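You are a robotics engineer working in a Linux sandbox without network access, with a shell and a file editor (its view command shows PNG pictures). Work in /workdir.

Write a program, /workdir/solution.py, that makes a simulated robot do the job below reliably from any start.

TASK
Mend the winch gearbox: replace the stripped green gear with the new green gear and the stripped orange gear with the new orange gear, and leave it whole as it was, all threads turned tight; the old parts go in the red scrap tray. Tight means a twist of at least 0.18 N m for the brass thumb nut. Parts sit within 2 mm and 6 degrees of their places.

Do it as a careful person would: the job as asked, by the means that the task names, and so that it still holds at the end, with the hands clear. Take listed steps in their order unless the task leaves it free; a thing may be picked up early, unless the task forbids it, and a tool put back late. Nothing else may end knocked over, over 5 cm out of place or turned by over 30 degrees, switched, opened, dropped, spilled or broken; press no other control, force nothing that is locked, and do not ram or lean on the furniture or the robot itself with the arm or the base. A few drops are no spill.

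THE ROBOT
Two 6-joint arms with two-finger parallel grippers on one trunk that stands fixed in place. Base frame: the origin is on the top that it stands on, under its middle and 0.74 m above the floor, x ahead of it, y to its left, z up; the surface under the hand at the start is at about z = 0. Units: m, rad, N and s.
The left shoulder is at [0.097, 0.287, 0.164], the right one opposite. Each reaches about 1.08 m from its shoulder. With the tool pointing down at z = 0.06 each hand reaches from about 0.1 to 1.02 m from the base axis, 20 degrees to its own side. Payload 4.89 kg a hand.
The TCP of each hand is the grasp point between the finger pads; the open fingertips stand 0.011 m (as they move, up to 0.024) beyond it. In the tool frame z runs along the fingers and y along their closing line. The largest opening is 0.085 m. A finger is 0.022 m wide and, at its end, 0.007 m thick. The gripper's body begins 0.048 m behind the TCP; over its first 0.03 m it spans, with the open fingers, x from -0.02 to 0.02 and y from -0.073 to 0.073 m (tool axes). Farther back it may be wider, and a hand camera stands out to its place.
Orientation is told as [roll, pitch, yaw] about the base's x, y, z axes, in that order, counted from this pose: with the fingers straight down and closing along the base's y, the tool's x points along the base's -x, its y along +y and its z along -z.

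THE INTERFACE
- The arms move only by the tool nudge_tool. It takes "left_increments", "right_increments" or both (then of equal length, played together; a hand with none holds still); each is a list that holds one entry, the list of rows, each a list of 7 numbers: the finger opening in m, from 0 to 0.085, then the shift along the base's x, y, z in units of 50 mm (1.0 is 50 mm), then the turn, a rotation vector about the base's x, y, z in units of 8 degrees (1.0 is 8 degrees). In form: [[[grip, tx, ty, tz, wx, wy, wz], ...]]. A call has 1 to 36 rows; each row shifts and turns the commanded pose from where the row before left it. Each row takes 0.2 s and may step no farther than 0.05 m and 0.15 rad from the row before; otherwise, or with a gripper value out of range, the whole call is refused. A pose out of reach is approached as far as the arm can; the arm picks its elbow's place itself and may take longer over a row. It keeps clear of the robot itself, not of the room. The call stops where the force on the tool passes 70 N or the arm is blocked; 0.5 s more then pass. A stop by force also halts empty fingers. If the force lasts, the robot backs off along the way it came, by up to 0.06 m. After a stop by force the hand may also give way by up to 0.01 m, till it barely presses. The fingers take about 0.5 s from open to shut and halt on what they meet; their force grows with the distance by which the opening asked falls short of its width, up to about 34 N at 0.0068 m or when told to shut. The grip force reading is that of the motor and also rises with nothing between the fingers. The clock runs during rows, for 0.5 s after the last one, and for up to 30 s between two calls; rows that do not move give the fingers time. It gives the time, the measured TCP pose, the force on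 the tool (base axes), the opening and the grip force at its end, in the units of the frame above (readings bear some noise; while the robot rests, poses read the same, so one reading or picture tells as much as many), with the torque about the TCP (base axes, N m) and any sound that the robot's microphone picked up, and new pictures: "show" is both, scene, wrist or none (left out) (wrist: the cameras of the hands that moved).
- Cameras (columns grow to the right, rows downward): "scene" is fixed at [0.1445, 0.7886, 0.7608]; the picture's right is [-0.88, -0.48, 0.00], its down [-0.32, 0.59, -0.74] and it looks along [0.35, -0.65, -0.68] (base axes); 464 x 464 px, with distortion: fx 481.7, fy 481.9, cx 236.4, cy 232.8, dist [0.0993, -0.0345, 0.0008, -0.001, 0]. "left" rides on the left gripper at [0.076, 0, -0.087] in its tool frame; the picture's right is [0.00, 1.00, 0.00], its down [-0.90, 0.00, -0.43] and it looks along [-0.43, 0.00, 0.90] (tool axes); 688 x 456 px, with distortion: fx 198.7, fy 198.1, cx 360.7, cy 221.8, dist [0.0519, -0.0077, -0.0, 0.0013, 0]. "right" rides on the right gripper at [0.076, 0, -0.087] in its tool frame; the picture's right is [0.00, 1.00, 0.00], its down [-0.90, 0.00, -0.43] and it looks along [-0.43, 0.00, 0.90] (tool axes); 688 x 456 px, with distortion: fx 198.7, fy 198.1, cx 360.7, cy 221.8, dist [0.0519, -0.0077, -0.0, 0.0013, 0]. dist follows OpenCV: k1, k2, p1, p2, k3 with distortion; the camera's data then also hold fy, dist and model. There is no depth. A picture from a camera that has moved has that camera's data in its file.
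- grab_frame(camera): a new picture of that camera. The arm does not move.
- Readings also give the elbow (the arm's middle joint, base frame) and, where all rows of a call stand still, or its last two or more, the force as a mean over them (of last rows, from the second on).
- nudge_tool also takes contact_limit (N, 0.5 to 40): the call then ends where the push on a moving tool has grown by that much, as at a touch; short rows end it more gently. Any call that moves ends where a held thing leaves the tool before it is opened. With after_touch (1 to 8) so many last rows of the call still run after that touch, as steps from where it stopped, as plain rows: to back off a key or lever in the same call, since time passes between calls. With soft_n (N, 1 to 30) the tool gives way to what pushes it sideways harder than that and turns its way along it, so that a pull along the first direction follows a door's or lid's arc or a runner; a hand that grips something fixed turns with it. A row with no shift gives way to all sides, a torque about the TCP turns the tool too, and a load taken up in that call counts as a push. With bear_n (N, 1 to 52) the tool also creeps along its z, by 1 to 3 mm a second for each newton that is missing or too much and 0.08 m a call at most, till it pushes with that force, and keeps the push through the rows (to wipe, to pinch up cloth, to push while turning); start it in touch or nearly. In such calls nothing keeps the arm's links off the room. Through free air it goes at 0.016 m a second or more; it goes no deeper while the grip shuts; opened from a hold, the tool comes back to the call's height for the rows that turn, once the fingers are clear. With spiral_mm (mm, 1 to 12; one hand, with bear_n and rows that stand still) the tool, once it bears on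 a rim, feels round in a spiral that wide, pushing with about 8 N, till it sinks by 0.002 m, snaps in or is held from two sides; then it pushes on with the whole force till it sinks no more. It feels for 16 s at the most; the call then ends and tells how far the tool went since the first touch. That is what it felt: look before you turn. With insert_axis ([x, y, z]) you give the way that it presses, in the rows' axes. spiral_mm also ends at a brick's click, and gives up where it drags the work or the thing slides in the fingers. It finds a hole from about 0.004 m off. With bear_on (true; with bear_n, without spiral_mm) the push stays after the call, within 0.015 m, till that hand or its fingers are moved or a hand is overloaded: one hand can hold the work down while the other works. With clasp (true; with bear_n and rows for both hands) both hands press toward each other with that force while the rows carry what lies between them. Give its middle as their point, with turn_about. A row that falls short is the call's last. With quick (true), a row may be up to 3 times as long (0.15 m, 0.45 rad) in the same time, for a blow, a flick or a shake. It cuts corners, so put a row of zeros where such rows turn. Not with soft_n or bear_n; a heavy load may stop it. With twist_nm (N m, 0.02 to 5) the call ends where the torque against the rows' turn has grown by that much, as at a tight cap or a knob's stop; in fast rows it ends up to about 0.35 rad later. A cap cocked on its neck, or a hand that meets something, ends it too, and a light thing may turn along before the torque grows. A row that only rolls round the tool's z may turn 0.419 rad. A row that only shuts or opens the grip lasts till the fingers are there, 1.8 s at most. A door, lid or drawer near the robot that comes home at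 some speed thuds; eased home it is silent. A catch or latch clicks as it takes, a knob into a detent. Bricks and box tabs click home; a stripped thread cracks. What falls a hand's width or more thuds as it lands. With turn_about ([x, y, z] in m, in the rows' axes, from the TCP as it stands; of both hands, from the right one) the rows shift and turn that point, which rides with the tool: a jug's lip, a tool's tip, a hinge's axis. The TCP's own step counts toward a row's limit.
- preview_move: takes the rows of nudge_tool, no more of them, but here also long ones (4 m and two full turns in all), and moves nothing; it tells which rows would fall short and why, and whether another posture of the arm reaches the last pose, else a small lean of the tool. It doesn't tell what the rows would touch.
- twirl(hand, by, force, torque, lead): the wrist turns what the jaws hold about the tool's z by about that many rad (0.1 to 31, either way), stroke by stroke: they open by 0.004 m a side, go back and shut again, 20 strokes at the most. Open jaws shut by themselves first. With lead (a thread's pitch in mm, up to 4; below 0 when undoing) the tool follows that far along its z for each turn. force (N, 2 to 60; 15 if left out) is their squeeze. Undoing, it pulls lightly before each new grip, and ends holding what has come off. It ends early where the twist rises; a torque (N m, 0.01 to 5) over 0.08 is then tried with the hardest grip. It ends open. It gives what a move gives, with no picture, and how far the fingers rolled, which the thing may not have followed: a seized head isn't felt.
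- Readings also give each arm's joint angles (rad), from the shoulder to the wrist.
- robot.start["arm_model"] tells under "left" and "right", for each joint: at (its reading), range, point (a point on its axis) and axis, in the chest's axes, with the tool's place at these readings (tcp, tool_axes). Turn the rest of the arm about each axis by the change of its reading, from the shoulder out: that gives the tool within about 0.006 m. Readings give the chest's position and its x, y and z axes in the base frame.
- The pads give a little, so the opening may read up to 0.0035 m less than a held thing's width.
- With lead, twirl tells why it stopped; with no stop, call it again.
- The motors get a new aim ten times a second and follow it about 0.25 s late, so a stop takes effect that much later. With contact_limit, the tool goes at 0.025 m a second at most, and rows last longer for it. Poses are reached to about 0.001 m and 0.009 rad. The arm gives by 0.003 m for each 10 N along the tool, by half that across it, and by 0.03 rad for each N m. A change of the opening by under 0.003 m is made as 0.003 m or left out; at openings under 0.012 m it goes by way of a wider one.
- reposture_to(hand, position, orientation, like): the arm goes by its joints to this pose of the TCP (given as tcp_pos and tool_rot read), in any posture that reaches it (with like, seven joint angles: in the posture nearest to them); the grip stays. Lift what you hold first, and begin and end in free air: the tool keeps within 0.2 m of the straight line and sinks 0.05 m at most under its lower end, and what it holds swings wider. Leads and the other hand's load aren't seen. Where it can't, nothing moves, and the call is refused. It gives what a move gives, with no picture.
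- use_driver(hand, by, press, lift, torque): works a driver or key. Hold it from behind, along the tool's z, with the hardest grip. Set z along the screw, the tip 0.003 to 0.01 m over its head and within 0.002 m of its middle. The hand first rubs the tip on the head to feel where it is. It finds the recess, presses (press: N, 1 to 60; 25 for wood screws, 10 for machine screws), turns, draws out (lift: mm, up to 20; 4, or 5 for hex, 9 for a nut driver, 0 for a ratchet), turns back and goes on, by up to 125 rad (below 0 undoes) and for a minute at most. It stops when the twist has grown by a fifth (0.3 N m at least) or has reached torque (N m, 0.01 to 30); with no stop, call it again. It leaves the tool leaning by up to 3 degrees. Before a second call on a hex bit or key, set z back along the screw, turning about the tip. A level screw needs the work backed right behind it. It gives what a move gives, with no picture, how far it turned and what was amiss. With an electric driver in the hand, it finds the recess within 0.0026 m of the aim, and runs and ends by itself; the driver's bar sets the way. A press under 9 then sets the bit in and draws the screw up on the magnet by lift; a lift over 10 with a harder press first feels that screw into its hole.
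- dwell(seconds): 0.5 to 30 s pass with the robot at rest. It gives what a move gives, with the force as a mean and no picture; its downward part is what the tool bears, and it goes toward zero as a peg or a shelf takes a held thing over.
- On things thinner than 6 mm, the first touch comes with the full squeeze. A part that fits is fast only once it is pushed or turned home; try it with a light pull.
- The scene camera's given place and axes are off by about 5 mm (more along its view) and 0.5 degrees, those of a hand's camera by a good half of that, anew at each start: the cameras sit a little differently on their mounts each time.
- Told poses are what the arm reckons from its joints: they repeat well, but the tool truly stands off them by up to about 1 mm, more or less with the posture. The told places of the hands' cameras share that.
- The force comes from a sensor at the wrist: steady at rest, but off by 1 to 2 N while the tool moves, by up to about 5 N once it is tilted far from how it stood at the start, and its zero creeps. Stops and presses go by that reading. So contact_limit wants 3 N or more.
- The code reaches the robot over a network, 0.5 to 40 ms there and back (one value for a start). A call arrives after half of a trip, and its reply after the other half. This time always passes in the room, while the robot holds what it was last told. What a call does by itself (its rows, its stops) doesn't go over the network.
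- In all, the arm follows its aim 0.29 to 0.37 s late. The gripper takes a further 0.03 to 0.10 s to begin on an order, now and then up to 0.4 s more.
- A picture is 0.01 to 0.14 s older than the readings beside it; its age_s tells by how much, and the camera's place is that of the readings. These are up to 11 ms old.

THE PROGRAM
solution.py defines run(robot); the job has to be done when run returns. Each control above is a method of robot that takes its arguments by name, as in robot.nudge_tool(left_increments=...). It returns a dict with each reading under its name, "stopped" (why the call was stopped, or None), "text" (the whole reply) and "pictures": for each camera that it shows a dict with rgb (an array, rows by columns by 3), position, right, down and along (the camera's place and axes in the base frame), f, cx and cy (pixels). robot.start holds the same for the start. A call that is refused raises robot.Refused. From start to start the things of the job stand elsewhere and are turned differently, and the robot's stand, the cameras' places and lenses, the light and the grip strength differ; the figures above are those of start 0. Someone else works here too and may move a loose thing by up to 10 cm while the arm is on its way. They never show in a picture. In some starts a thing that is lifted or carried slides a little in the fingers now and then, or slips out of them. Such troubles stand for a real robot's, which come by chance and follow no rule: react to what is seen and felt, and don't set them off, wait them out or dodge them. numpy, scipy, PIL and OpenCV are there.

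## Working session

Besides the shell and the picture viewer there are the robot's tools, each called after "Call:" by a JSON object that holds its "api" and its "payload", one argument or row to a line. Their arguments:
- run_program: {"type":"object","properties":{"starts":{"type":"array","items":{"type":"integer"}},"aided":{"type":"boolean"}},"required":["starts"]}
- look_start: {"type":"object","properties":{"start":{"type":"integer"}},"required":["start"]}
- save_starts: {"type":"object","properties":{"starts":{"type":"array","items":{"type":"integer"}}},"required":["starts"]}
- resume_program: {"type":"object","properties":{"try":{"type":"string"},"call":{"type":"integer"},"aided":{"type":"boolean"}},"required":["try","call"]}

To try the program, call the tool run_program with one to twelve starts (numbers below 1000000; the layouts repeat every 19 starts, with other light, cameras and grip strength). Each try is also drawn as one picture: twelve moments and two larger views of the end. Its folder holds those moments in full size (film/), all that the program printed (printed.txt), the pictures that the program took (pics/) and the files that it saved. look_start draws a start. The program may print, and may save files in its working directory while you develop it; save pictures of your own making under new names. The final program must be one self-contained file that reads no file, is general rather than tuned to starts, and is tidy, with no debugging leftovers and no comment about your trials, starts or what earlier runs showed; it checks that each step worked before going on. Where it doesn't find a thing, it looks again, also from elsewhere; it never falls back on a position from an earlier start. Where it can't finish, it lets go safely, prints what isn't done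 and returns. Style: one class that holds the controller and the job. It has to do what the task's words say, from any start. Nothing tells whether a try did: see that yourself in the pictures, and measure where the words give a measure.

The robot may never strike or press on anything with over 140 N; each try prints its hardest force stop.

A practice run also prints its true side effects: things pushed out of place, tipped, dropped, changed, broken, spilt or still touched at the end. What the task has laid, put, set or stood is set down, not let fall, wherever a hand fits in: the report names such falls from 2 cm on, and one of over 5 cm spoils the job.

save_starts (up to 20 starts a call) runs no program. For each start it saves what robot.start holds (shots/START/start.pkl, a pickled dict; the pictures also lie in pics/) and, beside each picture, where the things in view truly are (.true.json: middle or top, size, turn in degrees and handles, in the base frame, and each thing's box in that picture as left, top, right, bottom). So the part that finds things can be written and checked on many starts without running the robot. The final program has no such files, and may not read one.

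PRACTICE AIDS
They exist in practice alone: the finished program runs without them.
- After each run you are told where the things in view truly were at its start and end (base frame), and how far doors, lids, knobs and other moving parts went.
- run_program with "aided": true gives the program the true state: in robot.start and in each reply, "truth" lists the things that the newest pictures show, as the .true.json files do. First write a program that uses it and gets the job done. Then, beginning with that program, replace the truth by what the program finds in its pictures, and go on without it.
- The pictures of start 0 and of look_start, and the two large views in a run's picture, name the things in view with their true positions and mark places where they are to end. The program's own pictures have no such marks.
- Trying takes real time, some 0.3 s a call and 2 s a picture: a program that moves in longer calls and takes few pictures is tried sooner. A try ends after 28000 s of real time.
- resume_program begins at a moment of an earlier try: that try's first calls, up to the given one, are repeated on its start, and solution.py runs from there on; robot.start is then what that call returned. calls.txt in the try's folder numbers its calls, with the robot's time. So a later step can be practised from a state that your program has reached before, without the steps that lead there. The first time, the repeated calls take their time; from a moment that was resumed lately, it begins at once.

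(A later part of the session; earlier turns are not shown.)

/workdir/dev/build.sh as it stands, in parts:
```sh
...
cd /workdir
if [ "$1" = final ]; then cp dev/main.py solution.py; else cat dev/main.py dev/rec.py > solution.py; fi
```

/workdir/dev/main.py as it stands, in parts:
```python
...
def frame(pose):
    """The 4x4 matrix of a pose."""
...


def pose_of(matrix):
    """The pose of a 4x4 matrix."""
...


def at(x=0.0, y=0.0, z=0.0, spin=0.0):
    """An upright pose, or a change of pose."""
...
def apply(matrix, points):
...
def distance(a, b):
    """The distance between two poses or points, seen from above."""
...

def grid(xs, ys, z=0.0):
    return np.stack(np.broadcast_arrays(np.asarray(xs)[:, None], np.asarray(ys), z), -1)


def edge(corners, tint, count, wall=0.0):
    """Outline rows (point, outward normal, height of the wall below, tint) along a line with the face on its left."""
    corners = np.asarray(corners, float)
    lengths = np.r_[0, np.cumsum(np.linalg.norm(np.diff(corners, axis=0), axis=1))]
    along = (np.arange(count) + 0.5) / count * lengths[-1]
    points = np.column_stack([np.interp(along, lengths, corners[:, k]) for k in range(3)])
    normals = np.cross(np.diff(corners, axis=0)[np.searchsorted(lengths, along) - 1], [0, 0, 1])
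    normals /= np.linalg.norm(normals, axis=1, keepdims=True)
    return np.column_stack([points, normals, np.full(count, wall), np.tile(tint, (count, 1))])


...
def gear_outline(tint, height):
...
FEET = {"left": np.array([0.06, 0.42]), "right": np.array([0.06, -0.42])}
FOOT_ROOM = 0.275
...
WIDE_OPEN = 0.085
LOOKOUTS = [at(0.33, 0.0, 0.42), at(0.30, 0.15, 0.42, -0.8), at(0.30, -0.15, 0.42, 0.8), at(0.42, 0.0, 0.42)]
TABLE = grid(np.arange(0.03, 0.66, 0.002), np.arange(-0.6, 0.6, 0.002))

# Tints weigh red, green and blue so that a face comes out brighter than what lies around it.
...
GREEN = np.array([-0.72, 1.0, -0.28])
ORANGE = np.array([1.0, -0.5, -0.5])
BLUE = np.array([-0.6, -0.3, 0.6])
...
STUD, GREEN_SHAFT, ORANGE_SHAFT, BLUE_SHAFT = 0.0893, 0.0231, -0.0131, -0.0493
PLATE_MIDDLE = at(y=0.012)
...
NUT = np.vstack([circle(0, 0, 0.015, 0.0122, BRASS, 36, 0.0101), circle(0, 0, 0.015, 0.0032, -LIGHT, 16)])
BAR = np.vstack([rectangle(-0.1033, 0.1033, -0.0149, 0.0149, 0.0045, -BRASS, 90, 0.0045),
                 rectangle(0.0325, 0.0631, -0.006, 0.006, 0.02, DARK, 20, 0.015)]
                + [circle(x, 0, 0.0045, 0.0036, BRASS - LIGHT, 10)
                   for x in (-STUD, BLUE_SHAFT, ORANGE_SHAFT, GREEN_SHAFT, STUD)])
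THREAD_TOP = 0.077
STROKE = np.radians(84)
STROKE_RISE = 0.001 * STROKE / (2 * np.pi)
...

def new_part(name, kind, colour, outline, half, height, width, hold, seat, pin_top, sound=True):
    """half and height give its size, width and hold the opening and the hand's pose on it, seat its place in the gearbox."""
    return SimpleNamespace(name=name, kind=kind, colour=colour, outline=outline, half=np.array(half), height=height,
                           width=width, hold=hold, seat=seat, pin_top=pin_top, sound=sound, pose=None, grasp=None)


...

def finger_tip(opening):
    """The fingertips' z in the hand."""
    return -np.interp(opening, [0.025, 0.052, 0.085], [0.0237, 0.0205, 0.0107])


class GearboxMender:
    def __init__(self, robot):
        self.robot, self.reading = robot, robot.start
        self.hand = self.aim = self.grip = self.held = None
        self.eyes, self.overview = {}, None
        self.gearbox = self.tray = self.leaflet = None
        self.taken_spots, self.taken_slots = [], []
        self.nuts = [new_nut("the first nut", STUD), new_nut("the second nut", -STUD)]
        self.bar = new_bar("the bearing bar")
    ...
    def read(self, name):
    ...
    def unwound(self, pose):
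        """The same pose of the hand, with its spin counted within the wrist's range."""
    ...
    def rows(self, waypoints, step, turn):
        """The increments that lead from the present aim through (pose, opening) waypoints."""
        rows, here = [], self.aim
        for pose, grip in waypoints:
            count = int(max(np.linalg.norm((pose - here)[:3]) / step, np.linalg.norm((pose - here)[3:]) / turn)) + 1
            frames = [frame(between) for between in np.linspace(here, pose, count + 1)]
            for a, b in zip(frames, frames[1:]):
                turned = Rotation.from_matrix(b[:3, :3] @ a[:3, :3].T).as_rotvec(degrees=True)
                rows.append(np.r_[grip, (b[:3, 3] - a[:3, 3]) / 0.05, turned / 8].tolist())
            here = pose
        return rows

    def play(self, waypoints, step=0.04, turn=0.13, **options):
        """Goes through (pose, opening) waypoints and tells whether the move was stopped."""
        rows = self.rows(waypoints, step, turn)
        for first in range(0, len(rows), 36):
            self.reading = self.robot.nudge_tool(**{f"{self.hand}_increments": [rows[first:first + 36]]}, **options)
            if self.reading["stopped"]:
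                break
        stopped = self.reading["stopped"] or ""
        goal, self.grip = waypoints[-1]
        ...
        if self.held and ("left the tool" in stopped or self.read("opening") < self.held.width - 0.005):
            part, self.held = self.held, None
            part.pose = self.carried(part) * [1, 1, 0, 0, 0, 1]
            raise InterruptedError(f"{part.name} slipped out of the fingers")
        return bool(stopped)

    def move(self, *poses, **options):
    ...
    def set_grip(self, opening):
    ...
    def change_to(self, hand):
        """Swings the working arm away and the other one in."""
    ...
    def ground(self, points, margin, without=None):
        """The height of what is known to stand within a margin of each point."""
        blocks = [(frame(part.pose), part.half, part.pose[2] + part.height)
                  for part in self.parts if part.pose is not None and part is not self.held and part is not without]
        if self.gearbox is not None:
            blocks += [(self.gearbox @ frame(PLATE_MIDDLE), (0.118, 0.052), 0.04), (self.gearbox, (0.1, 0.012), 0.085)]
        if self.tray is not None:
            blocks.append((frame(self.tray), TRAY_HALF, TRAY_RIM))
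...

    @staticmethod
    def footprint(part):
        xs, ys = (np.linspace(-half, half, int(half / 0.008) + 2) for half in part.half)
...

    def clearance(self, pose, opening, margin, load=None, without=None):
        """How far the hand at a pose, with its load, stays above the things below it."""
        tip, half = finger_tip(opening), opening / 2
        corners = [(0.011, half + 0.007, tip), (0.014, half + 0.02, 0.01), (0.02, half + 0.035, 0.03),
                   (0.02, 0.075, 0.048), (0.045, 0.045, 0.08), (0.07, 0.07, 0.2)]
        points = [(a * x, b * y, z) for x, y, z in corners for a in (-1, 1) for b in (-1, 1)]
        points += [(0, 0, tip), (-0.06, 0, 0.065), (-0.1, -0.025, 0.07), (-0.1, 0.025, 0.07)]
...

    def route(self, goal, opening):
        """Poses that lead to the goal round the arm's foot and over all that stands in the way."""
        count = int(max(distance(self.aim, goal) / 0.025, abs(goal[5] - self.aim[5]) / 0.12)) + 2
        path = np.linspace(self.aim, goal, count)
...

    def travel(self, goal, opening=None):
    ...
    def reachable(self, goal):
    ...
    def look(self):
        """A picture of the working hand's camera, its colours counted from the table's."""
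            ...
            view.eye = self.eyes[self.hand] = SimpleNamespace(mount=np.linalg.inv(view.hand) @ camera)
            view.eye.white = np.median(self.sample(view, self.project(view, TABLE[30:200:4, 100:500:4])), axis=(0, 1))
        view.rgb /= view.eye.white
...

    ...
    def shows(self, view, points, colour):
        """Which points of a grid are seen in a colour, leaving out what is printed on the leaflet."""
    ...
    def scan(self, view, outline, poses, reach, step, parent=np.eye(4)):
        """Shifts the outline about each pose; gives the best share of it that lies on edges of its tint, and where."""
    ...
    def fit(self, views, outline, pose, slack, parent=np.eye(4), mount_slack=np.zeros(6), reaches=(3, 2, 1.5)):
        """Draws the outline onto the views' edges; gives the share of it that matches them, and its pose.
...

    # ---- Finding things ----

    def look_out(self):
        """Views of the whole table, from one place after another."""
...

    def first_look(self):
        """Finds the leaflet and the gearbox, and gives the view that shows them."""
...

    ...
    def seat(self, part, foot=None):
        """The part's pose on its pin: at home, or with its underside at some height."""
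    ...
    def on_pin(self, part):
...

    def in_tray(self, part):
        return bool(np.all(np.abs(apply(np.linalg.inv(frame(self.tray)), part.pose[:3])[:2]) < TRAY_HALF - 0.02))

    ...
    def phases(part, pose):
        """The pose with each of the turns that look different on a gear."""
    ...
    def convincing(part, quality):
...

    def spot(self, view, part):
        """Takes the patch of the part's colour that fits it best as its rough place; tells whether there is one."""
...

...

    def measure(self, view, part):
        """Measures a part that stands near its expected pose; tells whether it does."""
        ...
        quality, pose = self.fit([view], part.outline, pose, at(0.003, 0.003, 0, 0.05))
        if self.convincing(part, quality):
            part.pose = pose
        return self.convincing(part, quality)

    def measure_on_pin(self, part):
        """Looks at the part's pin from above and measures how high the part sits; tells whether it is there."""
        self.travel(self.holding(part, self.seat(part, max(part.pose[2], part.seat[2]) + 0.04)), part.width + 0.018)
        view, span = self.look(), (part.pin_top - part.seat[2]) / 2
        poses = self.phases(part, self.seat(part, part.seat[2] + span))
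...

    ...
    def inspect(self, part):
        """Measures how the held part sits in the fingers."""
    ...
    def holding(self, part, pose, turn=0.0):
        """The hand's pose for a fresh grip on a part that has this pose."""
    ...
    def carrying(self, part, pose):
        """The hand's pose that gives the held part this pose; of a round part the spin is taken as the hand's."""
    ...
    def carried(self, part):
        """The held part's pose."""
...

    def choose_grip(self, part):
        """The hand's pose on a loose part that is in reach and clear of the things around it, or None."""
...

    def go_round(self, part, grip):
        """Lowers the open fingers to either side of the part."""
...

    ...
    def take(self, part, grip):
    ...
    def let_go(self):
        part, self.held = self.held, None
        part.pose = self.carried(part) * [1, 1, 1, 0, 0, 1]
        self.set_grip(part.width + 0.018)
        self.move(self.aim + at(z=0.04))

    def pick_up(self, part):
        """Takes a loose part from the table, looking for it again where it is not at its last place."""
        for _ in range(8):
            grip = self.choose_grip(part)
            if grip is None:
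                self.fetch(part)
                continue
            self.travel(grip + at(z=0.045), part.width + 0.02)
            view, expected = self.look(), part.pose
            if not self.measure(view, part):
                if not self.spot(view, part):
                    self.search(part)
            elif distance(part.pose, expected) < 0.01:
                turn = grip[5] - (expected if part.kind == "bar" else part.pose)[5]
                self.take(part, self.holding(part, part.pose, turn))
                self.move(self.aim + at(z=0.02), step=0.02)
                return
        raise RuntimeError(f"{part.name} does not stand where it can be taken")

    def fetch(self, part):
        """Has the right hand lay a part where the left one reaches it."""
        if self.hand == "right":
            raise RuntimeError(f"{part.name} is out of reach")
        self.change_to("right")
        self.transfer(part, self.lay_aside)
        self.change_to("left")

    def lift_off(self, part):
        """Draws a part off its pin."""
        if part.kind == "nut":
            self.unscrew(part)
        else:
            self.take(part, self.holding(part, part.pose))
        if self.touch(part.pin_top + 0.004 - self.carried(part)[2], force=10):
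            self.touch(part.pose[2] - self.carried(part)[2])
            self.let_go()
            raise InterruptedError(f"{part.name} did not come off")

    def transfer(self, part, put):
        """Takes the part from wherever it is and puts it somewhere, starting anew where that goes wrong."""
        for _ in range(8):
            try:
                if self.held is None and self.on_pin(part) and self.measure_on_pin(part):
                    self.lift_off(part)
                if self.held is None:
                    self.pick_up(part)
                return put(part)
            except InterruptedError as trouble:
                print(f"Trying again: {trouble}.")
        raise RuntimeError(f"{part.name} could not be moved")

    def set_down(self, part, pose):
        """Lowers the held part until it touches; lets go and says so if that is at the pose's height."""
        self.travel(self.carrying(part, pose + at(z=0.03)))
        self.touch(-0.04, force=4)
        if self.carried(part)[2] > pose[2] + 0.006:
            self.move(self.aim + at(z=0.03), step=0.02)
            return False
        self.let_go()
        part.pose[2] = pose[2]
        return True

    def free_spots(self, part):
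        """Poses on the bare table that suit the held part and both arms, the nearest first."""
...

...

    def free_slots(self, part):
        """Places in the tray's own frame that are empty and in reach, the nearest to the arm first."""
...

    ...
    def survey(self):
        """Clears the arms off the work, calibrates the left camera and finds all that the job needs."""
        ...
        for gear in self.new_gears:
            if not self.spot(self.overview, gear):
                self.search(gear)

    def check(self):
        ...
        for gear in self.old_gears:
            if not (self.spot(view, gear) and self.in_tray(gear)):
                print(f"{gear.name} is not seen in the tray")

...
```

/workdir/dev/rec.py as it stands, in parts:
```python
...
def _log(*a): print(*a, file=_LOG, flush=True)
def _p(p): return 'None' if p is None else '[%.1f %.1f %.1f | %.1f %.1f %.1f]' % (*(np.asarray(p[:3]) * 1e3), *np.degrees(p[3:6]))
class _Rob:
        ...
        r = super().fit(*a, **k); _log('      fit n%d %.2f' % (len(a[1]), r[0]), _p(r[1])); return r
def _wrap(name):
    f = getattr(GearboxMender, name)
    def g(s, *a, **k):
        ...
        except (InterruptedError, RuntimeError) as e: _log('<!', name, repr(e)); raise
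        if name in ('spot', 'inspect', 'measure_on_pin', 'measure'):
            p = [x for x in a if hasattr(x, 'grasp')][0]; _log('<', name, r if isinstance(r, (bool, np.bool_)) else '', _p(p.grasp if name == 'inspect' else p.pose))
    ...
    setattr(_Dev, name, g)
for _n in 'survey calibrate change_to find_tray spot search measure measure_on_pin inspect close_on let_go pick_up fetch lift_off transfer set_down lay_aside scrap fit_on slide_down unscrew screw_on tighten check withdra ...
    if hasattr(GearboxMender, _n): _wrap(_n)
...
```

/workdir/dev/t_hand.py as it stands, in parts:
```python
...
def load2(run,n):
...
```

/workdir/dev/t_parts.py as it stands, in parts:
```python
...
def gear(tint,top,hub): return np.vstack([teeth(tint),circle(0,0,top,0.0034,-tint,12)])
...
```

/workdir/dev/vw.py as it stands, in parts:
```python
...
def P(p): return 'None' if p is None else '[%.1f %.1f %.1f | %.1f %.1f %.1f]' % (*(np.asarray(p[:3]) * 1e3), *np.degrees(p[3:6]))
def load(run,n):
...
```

View /tmp/m.png

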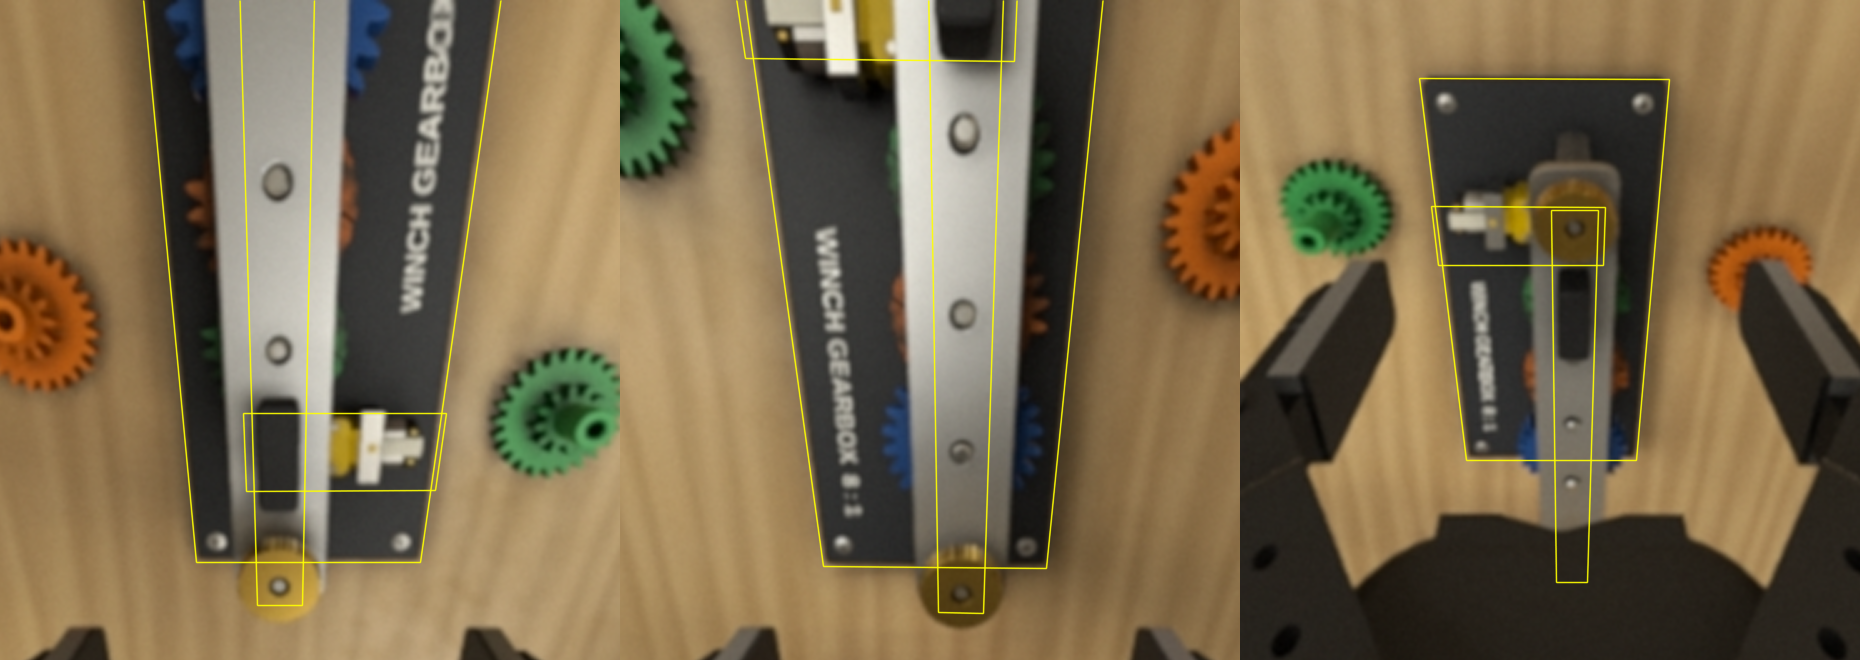

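View /workdir/start0/pics/000_scene.png

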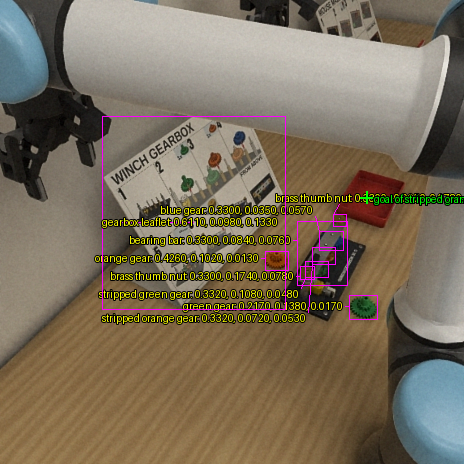

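```bash
cd /workdir && cp dev/main.py dev/main_v2.py && cat > /tmp/ed.py <<'E'
import re
p='/workdir/dev/main.py'; s=open(p).read()
def rep(a,b,n=1):
    global s
    assert s.count(a)==n,(s.count(a),a)
    s=s.replace(a,b)
def between(a,b,new):
    global s
    i=s.index(a); j=s.index(b,i); s=s[:i]+new+s[j:]

rep('''def grid(xs, ys, z=0.0):''','''def tilt(pose):
    return np.hypot(pose[3], pose[4])


def grid(xs, ys, z=0.0):''')
rep('''def edge(corners, tint''','''def rings(*profile):
    """Points on the circles of a round body, each given by its radius and height."""
    return np.array([[*radius * way, z] for radius, z in profile for way in COMPASS])


def edge(corners, tint''')
rep('''LOOKOUTS = [at(0.33, 0.0, 0.42), at(0.30, 0.15, 0.42, -0.8), at(0.30, -0.15, 0.42, 0.8), at(0.42, 0.0, 0.42)]
TABLE = grid(np.arange(0.03, 0.66, 0.002), np.arange(-0.6, 0.6, 0.002))
''','''LEANS = np.radians([-36, 54])
LOOKOUTS = [at(0.33, 0.0, 0.42), at(0.30, 0.15, 0.42, -0.8), at(0.30, -0.15, 0.42, 0.8), at(0.42, 0.0, 0.42),
            at(0.40, 0.30, 0.42, 1.6), at(0.40, -0.30, 0.42, -1.6)]
TABLE = grid(np.arange(0.03, 0.66, 0.002), np.arange(-0.7, 0.7, 0.002))
COMPASS = np.array([[np.cos(angle), np.sin(angle)] for angle in np.radians(np.arange(0, 360, 15))])
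''')
rep("TABLE[30:200:4, 100:500:4]","TABLE[30:200:4, 150:550:4]")
rep('''THREAD_TOP = 0.077
''','''BLOCKS = [(PLATE_MIDDLE, (0.118, 0.052), 0.01), (at(0.0595, 0.022), (0.014, 0.035), 0.04), (at(), (0.096, 0.007), 0.085)]
OVERTURNED = np.radians(30)
THREAD_TOP = 0.077
''')
between('def new_part(','def finger_tip','''def new_part(name, kind, colour, outline, body, width, hold, seat, pin_top, sound=True):
    """body holds points of its hull, width and hold the opening and the hand's pose on it, seat its place in the gearbox."""
    return SimpleNamespace(name=name, kind=kind, colour=colour, outline=outline, body=body, half=body[:, :2].max(0),
                           width=width, hold=hold, seat=seat, pin_top=pin_top, sound=sound, pose=None, grasp=None)


def new_gear(name, colour, sound=True):
    tint, height, width, hold, shaft, foot = {
        "green": (GREEN, 0.034, 0.013, 0.0425, GREEN_SHAFT, 0.031),
        "orange": (ORANGE, 0.025, 0.013, 0.0415, ORANGE_SHAFT, 0.040),
        "blue": (BLUE, 0.016, 0.029, 0.0325, BLUE_SHAFT, 0.049),
    }[colour]
    body = rings((0.0253, 0), (0.0253, 0.008), (0.0145, 0.016), (0.0065, height))
    return new_part(name, "gear", colour, gear_outline(tint, height), body, width, at(z=hold),
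                    at(shaft, 0, foot, np.pi), 0.074, sound)


def new_nut(name, stud):
    body = rings((0.007, 0), (0.0122, 0.0049), (0.0122, 0.015))
    return new_part(name, "nut", "brass", NUT, body, 0.025, at(z=0.0265), at(stud, 0, 0.071, np.pi), 0.084)


def new_bar(name):
    body = np.vstack([*grid(np.linspace(-0.1033, 0.1033, 14), [-0.015, 0, 0.015]), [0.0478, 0, 0.02]])
    return new_part(name, "bar", "steel", BAR, body, 0.012, at(0.0478, 0, 0.0315), at(z=0.066), 0.084)


''')
rep('''            part, self.held = self.held, None
            part.pose = self.carried(part) * [1, 1, 0, 0, 0, 1]
            raise''','''            part, self.held = self.held, None
            part.pose = None
            raise''')
rep('''        blocks = [(frame(part.pose), part.half, part.pose[2] + part.height)
''','''        blocks = [(frame(part.pose), part.half, apply(frame(part.pose), part.body)[:, 2].max())
''')
rep('''            blocks += [(self.gearbox @ frame(PLATE_MIDDLE), (0.118, 0.052), 0.04), (self.gearbox, (0.1, 0.012), 0.085)]
''','''            blocks += [(self.gearbox @ frame(middle), half, top) for middle, half, top in BLOCKS]
''')
between('''    @staticmethod
    def footprint''','''    def route(''','''    def clearance(self, pose, opening, margin, load=None, without=None):
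        """How far the hand at a pose, with its load, stays above the things below it."""
        points = apply(frame(pose), hand_body(opening, load))
        return np.min(points[:, 2] - self.ground(points, margin, without))

''')
rep('''class GearboxMender:''','''def hand_body(opening, load=None):
    """Points on the hull of the fingers, the gripper, its camera and the wrist, and of what they hold."""
    tip, half = finger_tip(opening), opening / 2
    sections = [(0.011, 0, half + 0.007, tip), (0.014, half, half + 0.02, 0.01), (0.02, half, half + 0.035, 0.03),
                (0.02, 0, 0.075, 0.048), (0.045, 0, 0.045, 0.08), (0.07, 0, 0.07, 0.2), (0.115, 0, 0.115, 0.27)]
    points = [(a * x, b * y, z) for x, inner, outer, z in sections for y in np.linspace(inner, outer, 4)
              for a in (-1, 0, 1) for b in (-1, 1)]
    points += [(x, y, 0.07) for x in (-0.06, -0.08, -0.1) for y in (-0.025, 0, 0.025)]
    return np.vstack([points, apply(frame(load.grasp), load.body)]) if load else np.array(points)


class GearboxMender:''')

rep('''    @staticmethod
    def silhouette(''','''    def patches(self, view, points, colour):
        """The connected patches of a colour on a grid, each as its points."""
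        mask = cv2.morphologyEx(self.shows(view, points, colour).astype(np.uint8), cv2.MORPH_CLOSE, np.ones((3, 3)))
        _, labels, stats, _ = cv2.connectedComponentsWithStats(mask)
        return [points[labels == label] for label in np.flatnonzero(stats[:, cv2.CC_STAT_AREA] > 30) if label]

    @staticmethod
    def shadow(view, points):
        """Where points appear on the table, seen from the camera."""
        eye = apply(view.hand, view.eye.mount[:3, 3])
        return eye + (points - eye) * eye[2] / (eye[2] - points[..., 2:])

    @staticmethod
    def silhouette(''')
rep('''    # ---- Finding things ----
''','''    def fit_body(self, views, part, place):
        """Turns a round part until it covers the patches of its colour; gives the share that agrees, and its pose."""
        around = place + grid(np.arange(-0.12, 0.12, 0.001), np.arange(-0.12, 0.12, 0.001))
        extents = []
        for view in views:
            patches = [patch for patch in self.patches(view, around, part.colour) if len(patch) > 1e6 * part.half.prod()]
            if patches:
                nearest = min(patches, key=lambda patch: distance(patch.mean(0), place))
                extents.append((view, np.max(nearest[:, :2] @ COMPASS.T, 0)))
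        if len(extents) < 2:
            return 0.0, None

        def matrix(values, lean):
            return frame(at(*place + values[:3])) @ frame(lean) @ frame([0, 0, 0, *values[3:], 0]) @ frame(at(z=-0.008))

        def misses(values, lean):
            points = apply(matrix(values, lean), part.body)
            return np.concatenate([np.max(self.shadow(view, points)[:, :2] @ COMPASS.T, 0) - extent
                                   for view, extent in extents]) * 1000

        leans = [np.r_[0, 0, 0.01, angle * way, 0] for angle in np.radians([20, 90, 160]) for way in COMPASS[::4]]
        fits = [least_squares(misses, np.zeros(5), args=(lean,), loss="cauchy", x_scale=[0.01] * 3 + [0.5] * 2, max_nfev=30)
                for lean in leans]
        best, lean = min(zip(fits, leans), key=lambda pair: pair[0].cost)
        return np.mean(np.abs(best.fun) < 1.5), pose_of(matrix(best.x, lean))

    # ---- Finding things ----
''')
rep('''    def first_look(self):''','''    def look_round(self, place):
        """Views of a place from four sides, each from as near as is safe."""
        for spin in np.radians([-135, -45, 45, 135]):
            poses = (pose_of(frame(at(*place[:2], 0, spin)) @ frame(at(-0.7 * z, 0, z))) for z in (0.1, 0.15, 0.22, 0.3))
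            pose = next((pose for pose in poses if self.clearance(pose, WIDE_OPEN, 0.02) > 0.04 and self.reachable(pose)), None)
            if pose is not None:
                self.travel(pose, WIDE_OPEN)
                yield self.look()

    def first_look(self):''')
between('''    def spot(self''','''    def measure(self''','''    def spots(self, view, part):
        """Rough poses of the part, by the patches of its colour that no other part explains, the likeliest first."""
        others = [self.shadow(view, other.pose[:3]) for other in self.parts
                  if other is not part and other.colour == part.colour and other.pose is not None]
        places = []
        for patch in self.patches(view, TABLE, part.colour):
            place, share = patch.mean(0), len(patch) * 0.002 ** 2 / (np.pi * part.half.prod())
            if 0.3 < share < 3.5 and all(distance(place, other) > 0.03 for other in others):
                taken = self.ground(place[None], 0, without=part)[0] > 0
                places.append((abs(np.log(share)) + taken, *place[:2]))
        for _, x, y in sorted(places)[:3]:
            score, pose = 1.0, at(x, y)
            if part.kind == "bar":
                poses = [at(x, y, spin=spin) for spin in np.radians(np.arange(0, 360, 4))]
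                score, pose = self.scan(view, part.outline[::2], poses, (0.05, 0.05, 0), 0.004)
            if score > 0.5:
                yield pose

    def examine(self, part, pose):
        """Looks from all sides at where the part may lie, in any position; measures it there and tells whether it does."""
        views = list(self.look_round(pose))
        if not views:
            return False
        if part.kind != "bar":
            quality, pose = self.fit_body(views, part, pose[:3] * [1, 1, 0])
            if quality < 0.5:
                return False
            if tilt(pose) > OVERTURNED:
                part.pose = pose
                return True
        fits = [self.fit(views, part.outline, start, [0.004, 0.004, 0.004, 0.1, 0.1, 0.05], reaches=(8, 5, 3, 2, 1.5))
                for start in self.phases(part, pose)]
        quality, pose = max(fits, key=lambda fit: fit[0])
        if self.convincing(part, quality):
            part.pose = pose * [1, 1, 0, 0, 0, 1] if tilt(pose) < 0.04 and pose[2] < 0.002 else pose
        return self.convincing(part, quality)

    def search(self, part):
        """Looks all over the table for a part."""
        tried = []
        for view in self.look_out():
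            for pose in self.spots(view, part):
                if all(distance(pose, other) > 0.015 for other in tried) and self.examine(part, pose):
                    return
                tried.append(pose)
        raise RuntimeError(f"{part.name} was not found")

    def locate(self, part):
        """Finds a part that was lost, on its pin or anywhere else."""
        self.move(self.aim + at(z=0.05))
        if not self.measure_on_pin(part):
            self.search(part)

''')
rep('''        self.travel(self.holding(part, self.seat(part, max(part.pose[2], part.seat[2]) + 0.04)), part.width + 0.018)
''','''        foot = part.pin_top if part.pose is None else max(part.pose[2], part.seat[2])
        self.travel(self.holding(part, self.seat(part, foot + 0.04)), part.width + 0.018)
''')
rep('''        if self.convincing(part, quality):
            part.pose = self.seat(part, foot if foot > part.seat[2] + (0.003 if part.kind == "gear" else 0.0016) else None)
        elif not self.spot(view, part):
            self.search(part)
        return self.convincing(part, quality)
''','''        raised = foot > part.seat[2] + (0.003 if part.kind == "gear" else 0.0016)
        part.pose = self.seat(part, foot if raised else None) if self.convincing(part, quality) else None
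        return part.pose is not None
''')
between('''    def choose_grip(''','''    def go_round(''','''    def usual_grips(self, part):
        """The hand's poses on a part that stands more or less upright."""
        if part.kind == "bar":
            return [self.holding(part, part.pose, turn) for turn in (0, np.pi)]
        turns = np.radians(sorted(range(-165, 181, 15), key=abs))
        return [self.holding(part, np.r_[part.pose[:5], self.seat(part)[5]], turn) for turn in turns]

    def rim_grips(self, wheel):
        """The hand's poses on the rim of an overturned part, first those that can turn it the farthest."""
        rim = wheel.body[np.hypot(*wheel.body.T[:2]) > wheel.half[0] - 0.001]
        middle = apply(frame(wheel.pose), rim.mean(0))
        leaning = np.arctan2(-wheel.pose[3], wheel.pose[4])
        aside = sorted(range(-90, 90, 15), key=abs) if tilt(wheel.pose) > np.radians(170) else [0]
        grips = []
        for way, limit, back in ((0, LEANS[1], -LEANS[0]), (np.pi, LEANS[0], LEANS[1])):
            for share in (1.0, 0.7, 0.4, 0.0):
                for turn in np.radians(aside):
                    hand = (frame(at(*middle, leaning + way + turn)) @ frame([0, 0, 0, 0, share * limit, 0])
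                            @ frame(at(z=-finger_tip(wheel.width) - 0.006)))
                    hand[2, 3] += max(0.0015 - apply(hand, hand_body(wheel.width))[:, 2].min(), 0)
                    grips.append((min(abs(share * limit) + back, tilt(wheel.pose)), -share, self.unwound(pose_of(hand))))
        return [grip for *_, grip in sorted(grips, key=lambda grip: grip[:2], reverse=True)]

    def choose_grip(self, part, grips):
        """The first of the grips that is in reach and clear of the things around the part, or None."""
        for margin in (0.015, 0.005, 0.0, -0.004):
            for grip in grips:
                if self.clearance(grip, part.width + 0.02, margin, without=part) > 0 and self.reachable(grip):
                    return grip
        return None

''')
rep('''        part.pose = self.carried(part) * [1, 1, 1, 0, 0, 1]
        self.set_grip(part.width + 0.018)
''','''        part.pose = self.carried(part) * [1, 1, 1, 0, 0, 1]
        self.set_grip(part.width + 0.018)
''')
between('''    def pick_up(''','''    def fetch(''','''    def pick_up(self, part):
        """Takes a loose part after a close look at it; where it has moved a little, that only corrects its pose."""
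        grip = self.choose_grip(part, self.usual_grips(part))
        if grip is None:
            return self.fetch(part)
        self.travel(grip + at(z=0.045), part.width + 0.02)
        expected = part.pose
        if not self.measure(self.look(), part):
            part.pose = None
            raise InterruptedError(f"{part.name} is no longer where it stood")
        if distance(part.pose, expected) < 0.01:
            turn = grip[5] - (expected if part.kind == "bar" else part.pose)[5]
            self.take(part, self.holding(part, part.pose, turn))
            self.move(self.aim + at(z=0.02), step=0.02)

    def take_by_rim(self, part):
        """Takes an overturned part with the hand leaning the way that the part does."""
        wheel = SimpleNamespace(**{**vars(part), "width": 2 * part.half[0]})
        grip = self.choose_grip(wheel, self.rim_grips(wheel))
        if grip is None:
            return self.fetch(part)
        part.pose = None
        self.travel(grip + at(z=0.06), wheel.width + 0.02)
        self.take(wheel, grip)
        self.move(self.aim + at(z=0.02), step=0.02)

    def turn_up(self, part):
        """Sets a part that is held by its rim down as nearly upright as the hand can lean, and sees how it lies."""
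        wheel = self.held
        pitch = np.copysign(tilt(wheel.grasp), wheel.grasp[4])
        lean = frame([0, 0, 0, 0, np.clip(-pitch, *LEANS), 0])
        lean[2, 3] = 0.001 - apply(lean, hand_body(wheel.width, wheel))[:, 2].min()
        self.put_aside(wheel, lean @ frame(wheel.grasp * [1, 1, 1, 1, 1, 0]))
        self.move(self.aim + at(z=0.03))
        self.examine(part, wheel.pose)

''')
between('''    def transfer(''','''    def set_down(''','''    def transfer(self, part, put):
        """Takes the part from wherever it is and puts it somewhere, starting anew where that goes wrong."""
        for _ in range(20):
            try:
                if self.held is part:
                    return put(part)
                if self.held:
                    self.turn_up(part)
                    continue
                if self.on_pin(part):
                    self.measure_on_pin(part)
                if part.pose is None:
                    self.locate(part)
                if self.on_pin(part):
                    self.lift_off(part)
                elif tilt(part.pose) > OVERTURNED:
                    self.take_by_rim(part)
                else:
                    self.pick_up(part)
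            except InterruptedError as trouble:
                print(f"Trying again: {trouble}.")
        raise RuntimeError(f"{part.name} could not be moved")

''')
between('''    def free_spots(''','''    def free_slots(''','''    def free_spots(self, part, lying):
        """Poses on the bare table that suit the held part and both arms, the nearest first."""
        here = self.carried(part)
        places = grid(np.arange(0.15, 0.52, 0.01), np.arange(-0.3, 0.31, 0.01)).reshape(-1, 3)
        for place in sorted(places, key=lambda place: distance(place, here)):
            pose = pose_of(frame(at(*place, self.seat(part)[5])) @ lying)
            grip, points = self.carrying(part, pose), apply(frame(pose), part.body) * [1, 1, 0]
            if (all(distance(grip, foot) > FOOT_ROOM + 0.02 for foot in FEET.values())
                    and all(distance(pose, taken) > 0.05 for taken in self.taken_spots)
                    and not self.ground(points, 0.025).any()
                    and self.clearance(grip, part.width + 0.02, 0.015) > 0
                    and self.shows(self.overview, points[None], "wood").mean() > 0.9
                    and self.reachable(grip)):
                yield pose

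    def put_aside(self, part, lying=np.eye(4)):
        pose = next(self.free_spots(part, lying), None)
        if pose is None:
            raise RuntimeError(f"there is no room to lay {part.name} aside")
        if not self.set_down(part, pose):
            self.taken_spots.append(pose)
            raise InterruptedError(f"something lies where {part.name} was to be laid")

    def lay_aside(self, part):
        self.inspect(part)
        self.put_aside(part)
        self.measure(self.look(), part)

''')
rep('''            if not self.spot(self.overview, gear):
                self.search(gear)
''','''            gear.pose = next(self.spots(self.overview, gear), None)
            if gear.pose is None:
                self.search(gear)
''')
rep('''            if not (self.spot(view, gear) and self.in_tray(gear)):
''','''            if not any(self.in_tray(pose) for pose in self.spots(view, gear)):
''')
rep('''    def in_tray(self, part):
        return bool(np.all(np.abs(apply(np.linalg.inv(frame(self.tray)), part.pose[:3])[:2])''','''    def in_tray(self, pose):
        return bool(np.all(np.abs(apply(np.linalg.inv(frame(self.tray)), pose[:3])[:2])''')
open(p,'w').write(s)
E
python3 /tmp/ed.py && python3 -c "
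import sys; sys.path.insert(0,'dev'); import main" && grep -n "height\b" dev/main.py | grep -v '"""' | head -20
```

```text
84:def gear_outline(tint, height):
88:    return np.vstack([edge(corners + corners[:1], tint, 240), circle(0, 0, height, 0.0033, -tint, 12)])
158:    tint, height, width, hold, shaft, foot = {
163:    body = rings((0.0253, 0), (0.0253, 0.008), (0.0145, 0.016), (0.0065, height))
164:    return new_part(name, "gear", colour, gear_outline(tint, height), body, width, at(z=hold),
927:        way, idle_twist, height = 1, self.read("moment")[2], np.inf
930:            before, height = height, self.carried(part)[2]
931:            if height < foot + (0.004 if height > before - 0.0005 else 0.0015):
933:            if height > part.pin_top - 0.002:
939:            meshing = part.kind == "gear" and height < foot + 0.01
```

```bash
cd /workdir && cat > /tmp/edlib.py <<'E'
p='/workdir/dev/main.py'; S=[open(p).read()]
def rep(a,b,n=1):
    assert S[0].count(a)==n,(S[0].count(a),a)
    S[0]=S[0].replace(a,b)
def between(a,b,new):
    s=S[0]; i=s.index(a); j=s.index(b,i); S[0]=s[:i]+new+s[j:]
def save(): open(p,'w').write(S[0]); compile(S[0],p,'exec')
E
cat > /tmp/ed.py <<'E'
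from edlib import *
rep('''def tilt(pose):
    return np.hypot(pose[3], pose[4])
''','''def tilt(pose):
    return np.hypot(pose[3], pose[4])


def angle_between(a, b):
    """The most that it takes to turn one pose into another."""
    return tilt(a - b) + abs(a[5] - b[5])
''')
rep("np.linalg.norm((pose - here)[3:]) / turn)) + 1","angle_between(pose, here) / turn)) + 1")
rep("abs(goal[5] - self.aim[5]) / 0.12)) + 2","angle_between(self.aim, goal) / 0.12)) + 2")
rep('''        part.pose = None
        self.travel(grip + at(z=0.06), wheel.width + 0.02)
''','''        self.travel(grip + at(z=0.06), wheel.width + 0.02)
        part.pose = None
''')
rep('''        """Looks all over the table for a part."""''','''        """Looks all over the table for a part and tells whether it is there."""''')
rep('''self.examine(part, pose):
                    return
                tried.append(pose)
        raise RuntimeError(f"{part.name} was not found")
''','''self.examine(part, pose):
                    return True
                tried.append(pose)
        return False
''')
rep('''        if not self.measure_on_pin(part):
            self.search(part)
''','''        if not self.measure_on_pin(part) and not self.search(part):
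            self.fetch(part)
''')
rep('''            if gear.pose is None:
                self.search(gear)
''','''            if gear.pose is None and not self.search(gear):
                raise RuntimeError(f"{gear.name} was not found")
''')
rep('''raise RuntimeError(f"{part.name} is out of reach")''','''raise RuntimeError(f"neither hand can get at {part.name}")''')
save()
E
cd /tmp && python3 ed.py && cd /workdir && python3 - <<'E'
p='dev/rec.py'; s=open(p).read()
s=s.replace("find_tray spot search","find_tray locate examine take_by_rim turn_up search")
s=s.replace("if name in ('spot', 'inspect'","if name in ('examine', 'inspect'")
s=s.replace("def _wrap(name):","""    def fit_body(s, *a, **k):
        t = _time.process_time(); r = super().fit_body(*a, **k); _log('      fit_body %.2f' % r[0], _p(r[1]), 'tilt %.0f' % (np.degrees(tilt(r[1])) if r[1] is not None else -1), 'cpu %.1f' % (_time.process_time() - t)); return r
def _wrap(name):""")
open(p,'w').write(s)
E
cat > dev/x_turn.py <<'E'

# ======== DEV: tumble parts and recover them ========
def _seed(robot): return int(robot.start['pictures']['left']['rgb'].astype(int).sum())
def _tname(part): return {'nut': 'brass thumb nut', 'bar': 'bearing bar'}.get(part.kind) or ('' if part.sound else 'stripped ') + part.colour + ' gear'
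class _Turn(_Dev):
    ROUNDS = {'nut': 2, 'bar': 1, 'gear': 2}
    def tumble(s, part):
        for _ in range(20):
            xy = s.rng.uniform([-0.13, -0.09], [0.13, 0.1]); big = part.kind != 'bar'
            pose = pose_of(s.gearbox @ frame([*xy, 0, 0, s.rng.uniform(-0.6, 0.9) * big, np.pi + s.rng.uniform(-1, 1) * (1 if big else 0.3)]))
            pose[2] = 0.1; pose[2] += max(0.02 - s.clearance(pose, part.width + 0.02, 0.015, part), 0)
            if s.reachable(pose): break
        s.travel(pose); s.held = None; part.pose = None; s.set_grip(part.width + 0.012); s.robot.dwell(seconds=2)
    def state(s, part):
        t = [t for t in s.robot.lastpic.get('truth') or [] if t['name'] == _tname(part)]
        return ' '.join('%s t%s z%s' % (np.round(apply(np.linalg.inv(s.gearbox), x['centre'])[:2] * 1e3), x['tilt'], x['foot_top_z']) for x in t)
    def run(s):
        s.survey()
        for part in (*s.new_gears, *s.nuts, s.bar, s.blue):
            for k in range(s.ROUNDS[part.kind]):
                before = '?'
                try:
                    s.transfer(part, s.tumble)
                    s.move(s.aim + at(z=0.05)); s.travel(LOOKOUTS[0], WIDE_OPEN); s.look(); before = s.state(part); n0, c0 = s.robot.n, s.nv
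                    s.transfer(part, s.lay_aside)
                    _log('RESULT ok', part.name, 'view', c0, 'call', n0, '+%d' % (s.robot.n - n0), before, '=>', s.state(part))
                except (RuntimeError, InterruptedError) as e:
                    _log('RESULT FAIL', part.name, 'view', c0, 'call', n0, before, e)
                    if s.held: s.held = None; s.set_grip(WIDE_OPEN)
                    if s.hand == 'right': s.move(s.aim + at(z=0.05)); s.change_to('left')
                    break
def run(robot):
    r = _Rob(robot); m = _Turn(r); m.rng = np.random.default_rng(_seed(robot))
    try: m.run()
    except Exception: _log(_tb.format_exc()); print(_tb.format_exc()[-1500:])
E
cat dev/main.py dev/rec.py dev/x_turn.py > solution.py && python3 - <<'E'
import sys,time; sys.path.insert(0,'/workdir/dev')
from t_hand import *
# offline smoke test on old drop views
import glob,re
for f in sorted(glob.glob('/workdir/runs/017_*/log.txt')):
    run=f.split('/')[-2]+'/'
    for l in open(f):
        if l.startswith('RESULT') and re.search(r'tilt [1-9]',l):
            n=int(l.split()[1]); name=re.match(r'RESULT \d+ (.*?) (fit_on|lay_aside)',l)[1]
            m,v=load2(run,n); _,v2=load2(run,n+1); v2.eye=v.eye
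            p=[p for p in m.parts if p.name==name][0]
            sp=list(m.spots(v2,p)); print(run,n,name,l.split('->')[1].strip()[:90])
            for s in sp[:2]:
                if p.kind=='bar': print('   ',P(s)); continue
                t=time.time(); q,pose=m.fit_body([v,v2],p,s[:3]); print('    q%.2f'%q,pose is not None and (np.round(apply(np.linalg.inv(m.gearbox),pose[:3])*1e3),round(np.degrees(tilt(pose)))),'%.1fs'%(time.time()-t))
E
```

```text
017_start100/ 27 the new orange gear [ 64. -96.] tilt 49 z [-0.008, 0.063]
    q0.92 (array([ 54., -97.,  16.]), 55) 0.2s
017_start100/ 30 the blue gear [ -47. -107.] tilt 180 z [0.0, 0.016]
    q0.73 (array([ -54., -117.,  -12.]), 66) 0.2s
017_start101/ 42 the bearing bar [-7. 81.] tilt 178 z [-0.005, 0.022]
017_start101/ 45 the first nut [338. 355.] tilt 90 z [-0.001, 0.027] [-155.  -80.] tilt 0 z [0.0, 0.015]
    q0.65 (array([61., 27., 24.]), 62) 0.3s
017_start101/ 48 the second nut [338. 355.] tilt 90 z [-0.001, 0.027] [-149.  -59.] tilt 0 z [0.0, 0.015]
    q0.75 (array([-147.,  -61.,    4.]), 17) 0.2s
    q0.38 (array([61., 27., 23.]), 98) 0.2s
017_start104/ 24 the new green gear [-25. -66.] tilt 12 z [-0.002, 0.046]
    q0.96 (array([-20., -60.,  11.]), 124) 0.2s
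017_start104/ 27 the new orange gear [141. -29.] tilt 12 z [-0.002, 0.038]
    q0.96 (array([137., -29.,   4.]), 25) 0.2s
017_start106/ 39 the second nut [156.   3.] tilt 0 z [0.0, 0.015] [-143.  -29.] tilt 180 z [0.0, 0.015]
    q0.50 (array([155.,   7.,  27.]), 43) 0.3s
    q1.00 (array([-144.,  -28.,   15.]), 171) 0.2s
017_start108/ 39 the blue gear [-45.  33.] tilt 55 z [0.007, 0.065]
    q0.92 (array([-43.,  25.,  32.]), 58) 0.2s
017_start110/ 24 the new green gear [38. 91.] tilt 117 z [-0.021, 0.058]
    q0.75 (array([53., 85., 23.]), 111) 0.3s
017_start110/ 36 the first nut [287.  18.] tilt 180 z [0.0, 0.015] [-156.  -80.] tilt 0 z [0.0, 0.015]
    q0.00 False 0.0s
    q0.56 (array([58., 19., 13.]), 11) 0.3s
017_start110/ 39 the second nut [287.  18.] tilt 180 z [0.0, 0.015] [-107.  -93.] tilt 180 z [0.0, 0.015]
    q0.98 (array([-106.,  -97.,    7.]), 43) 0.2s
    q0.00 False 0.0s
017_start111/ 9 the first nut [235.  -9.] tilt 160 z [-0.001, 0.024] [-90.  -0.] tilt 0 z [0.071, 0.086]
    q0.90 (array([235.,  -5.,  17.]), 159) 0.2s
    q0.00 False 0.0s
017_start111/ 13 the second nut [235.  -9.] tilt 160 z [-0.001, 0.024] [-144.  -92.] tilt 0 z [0.0, 0.015]
    q0.00 False 0.0s
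    q0.83 (array([-140.,  -85.,   22.]), 137) 0.2s
```

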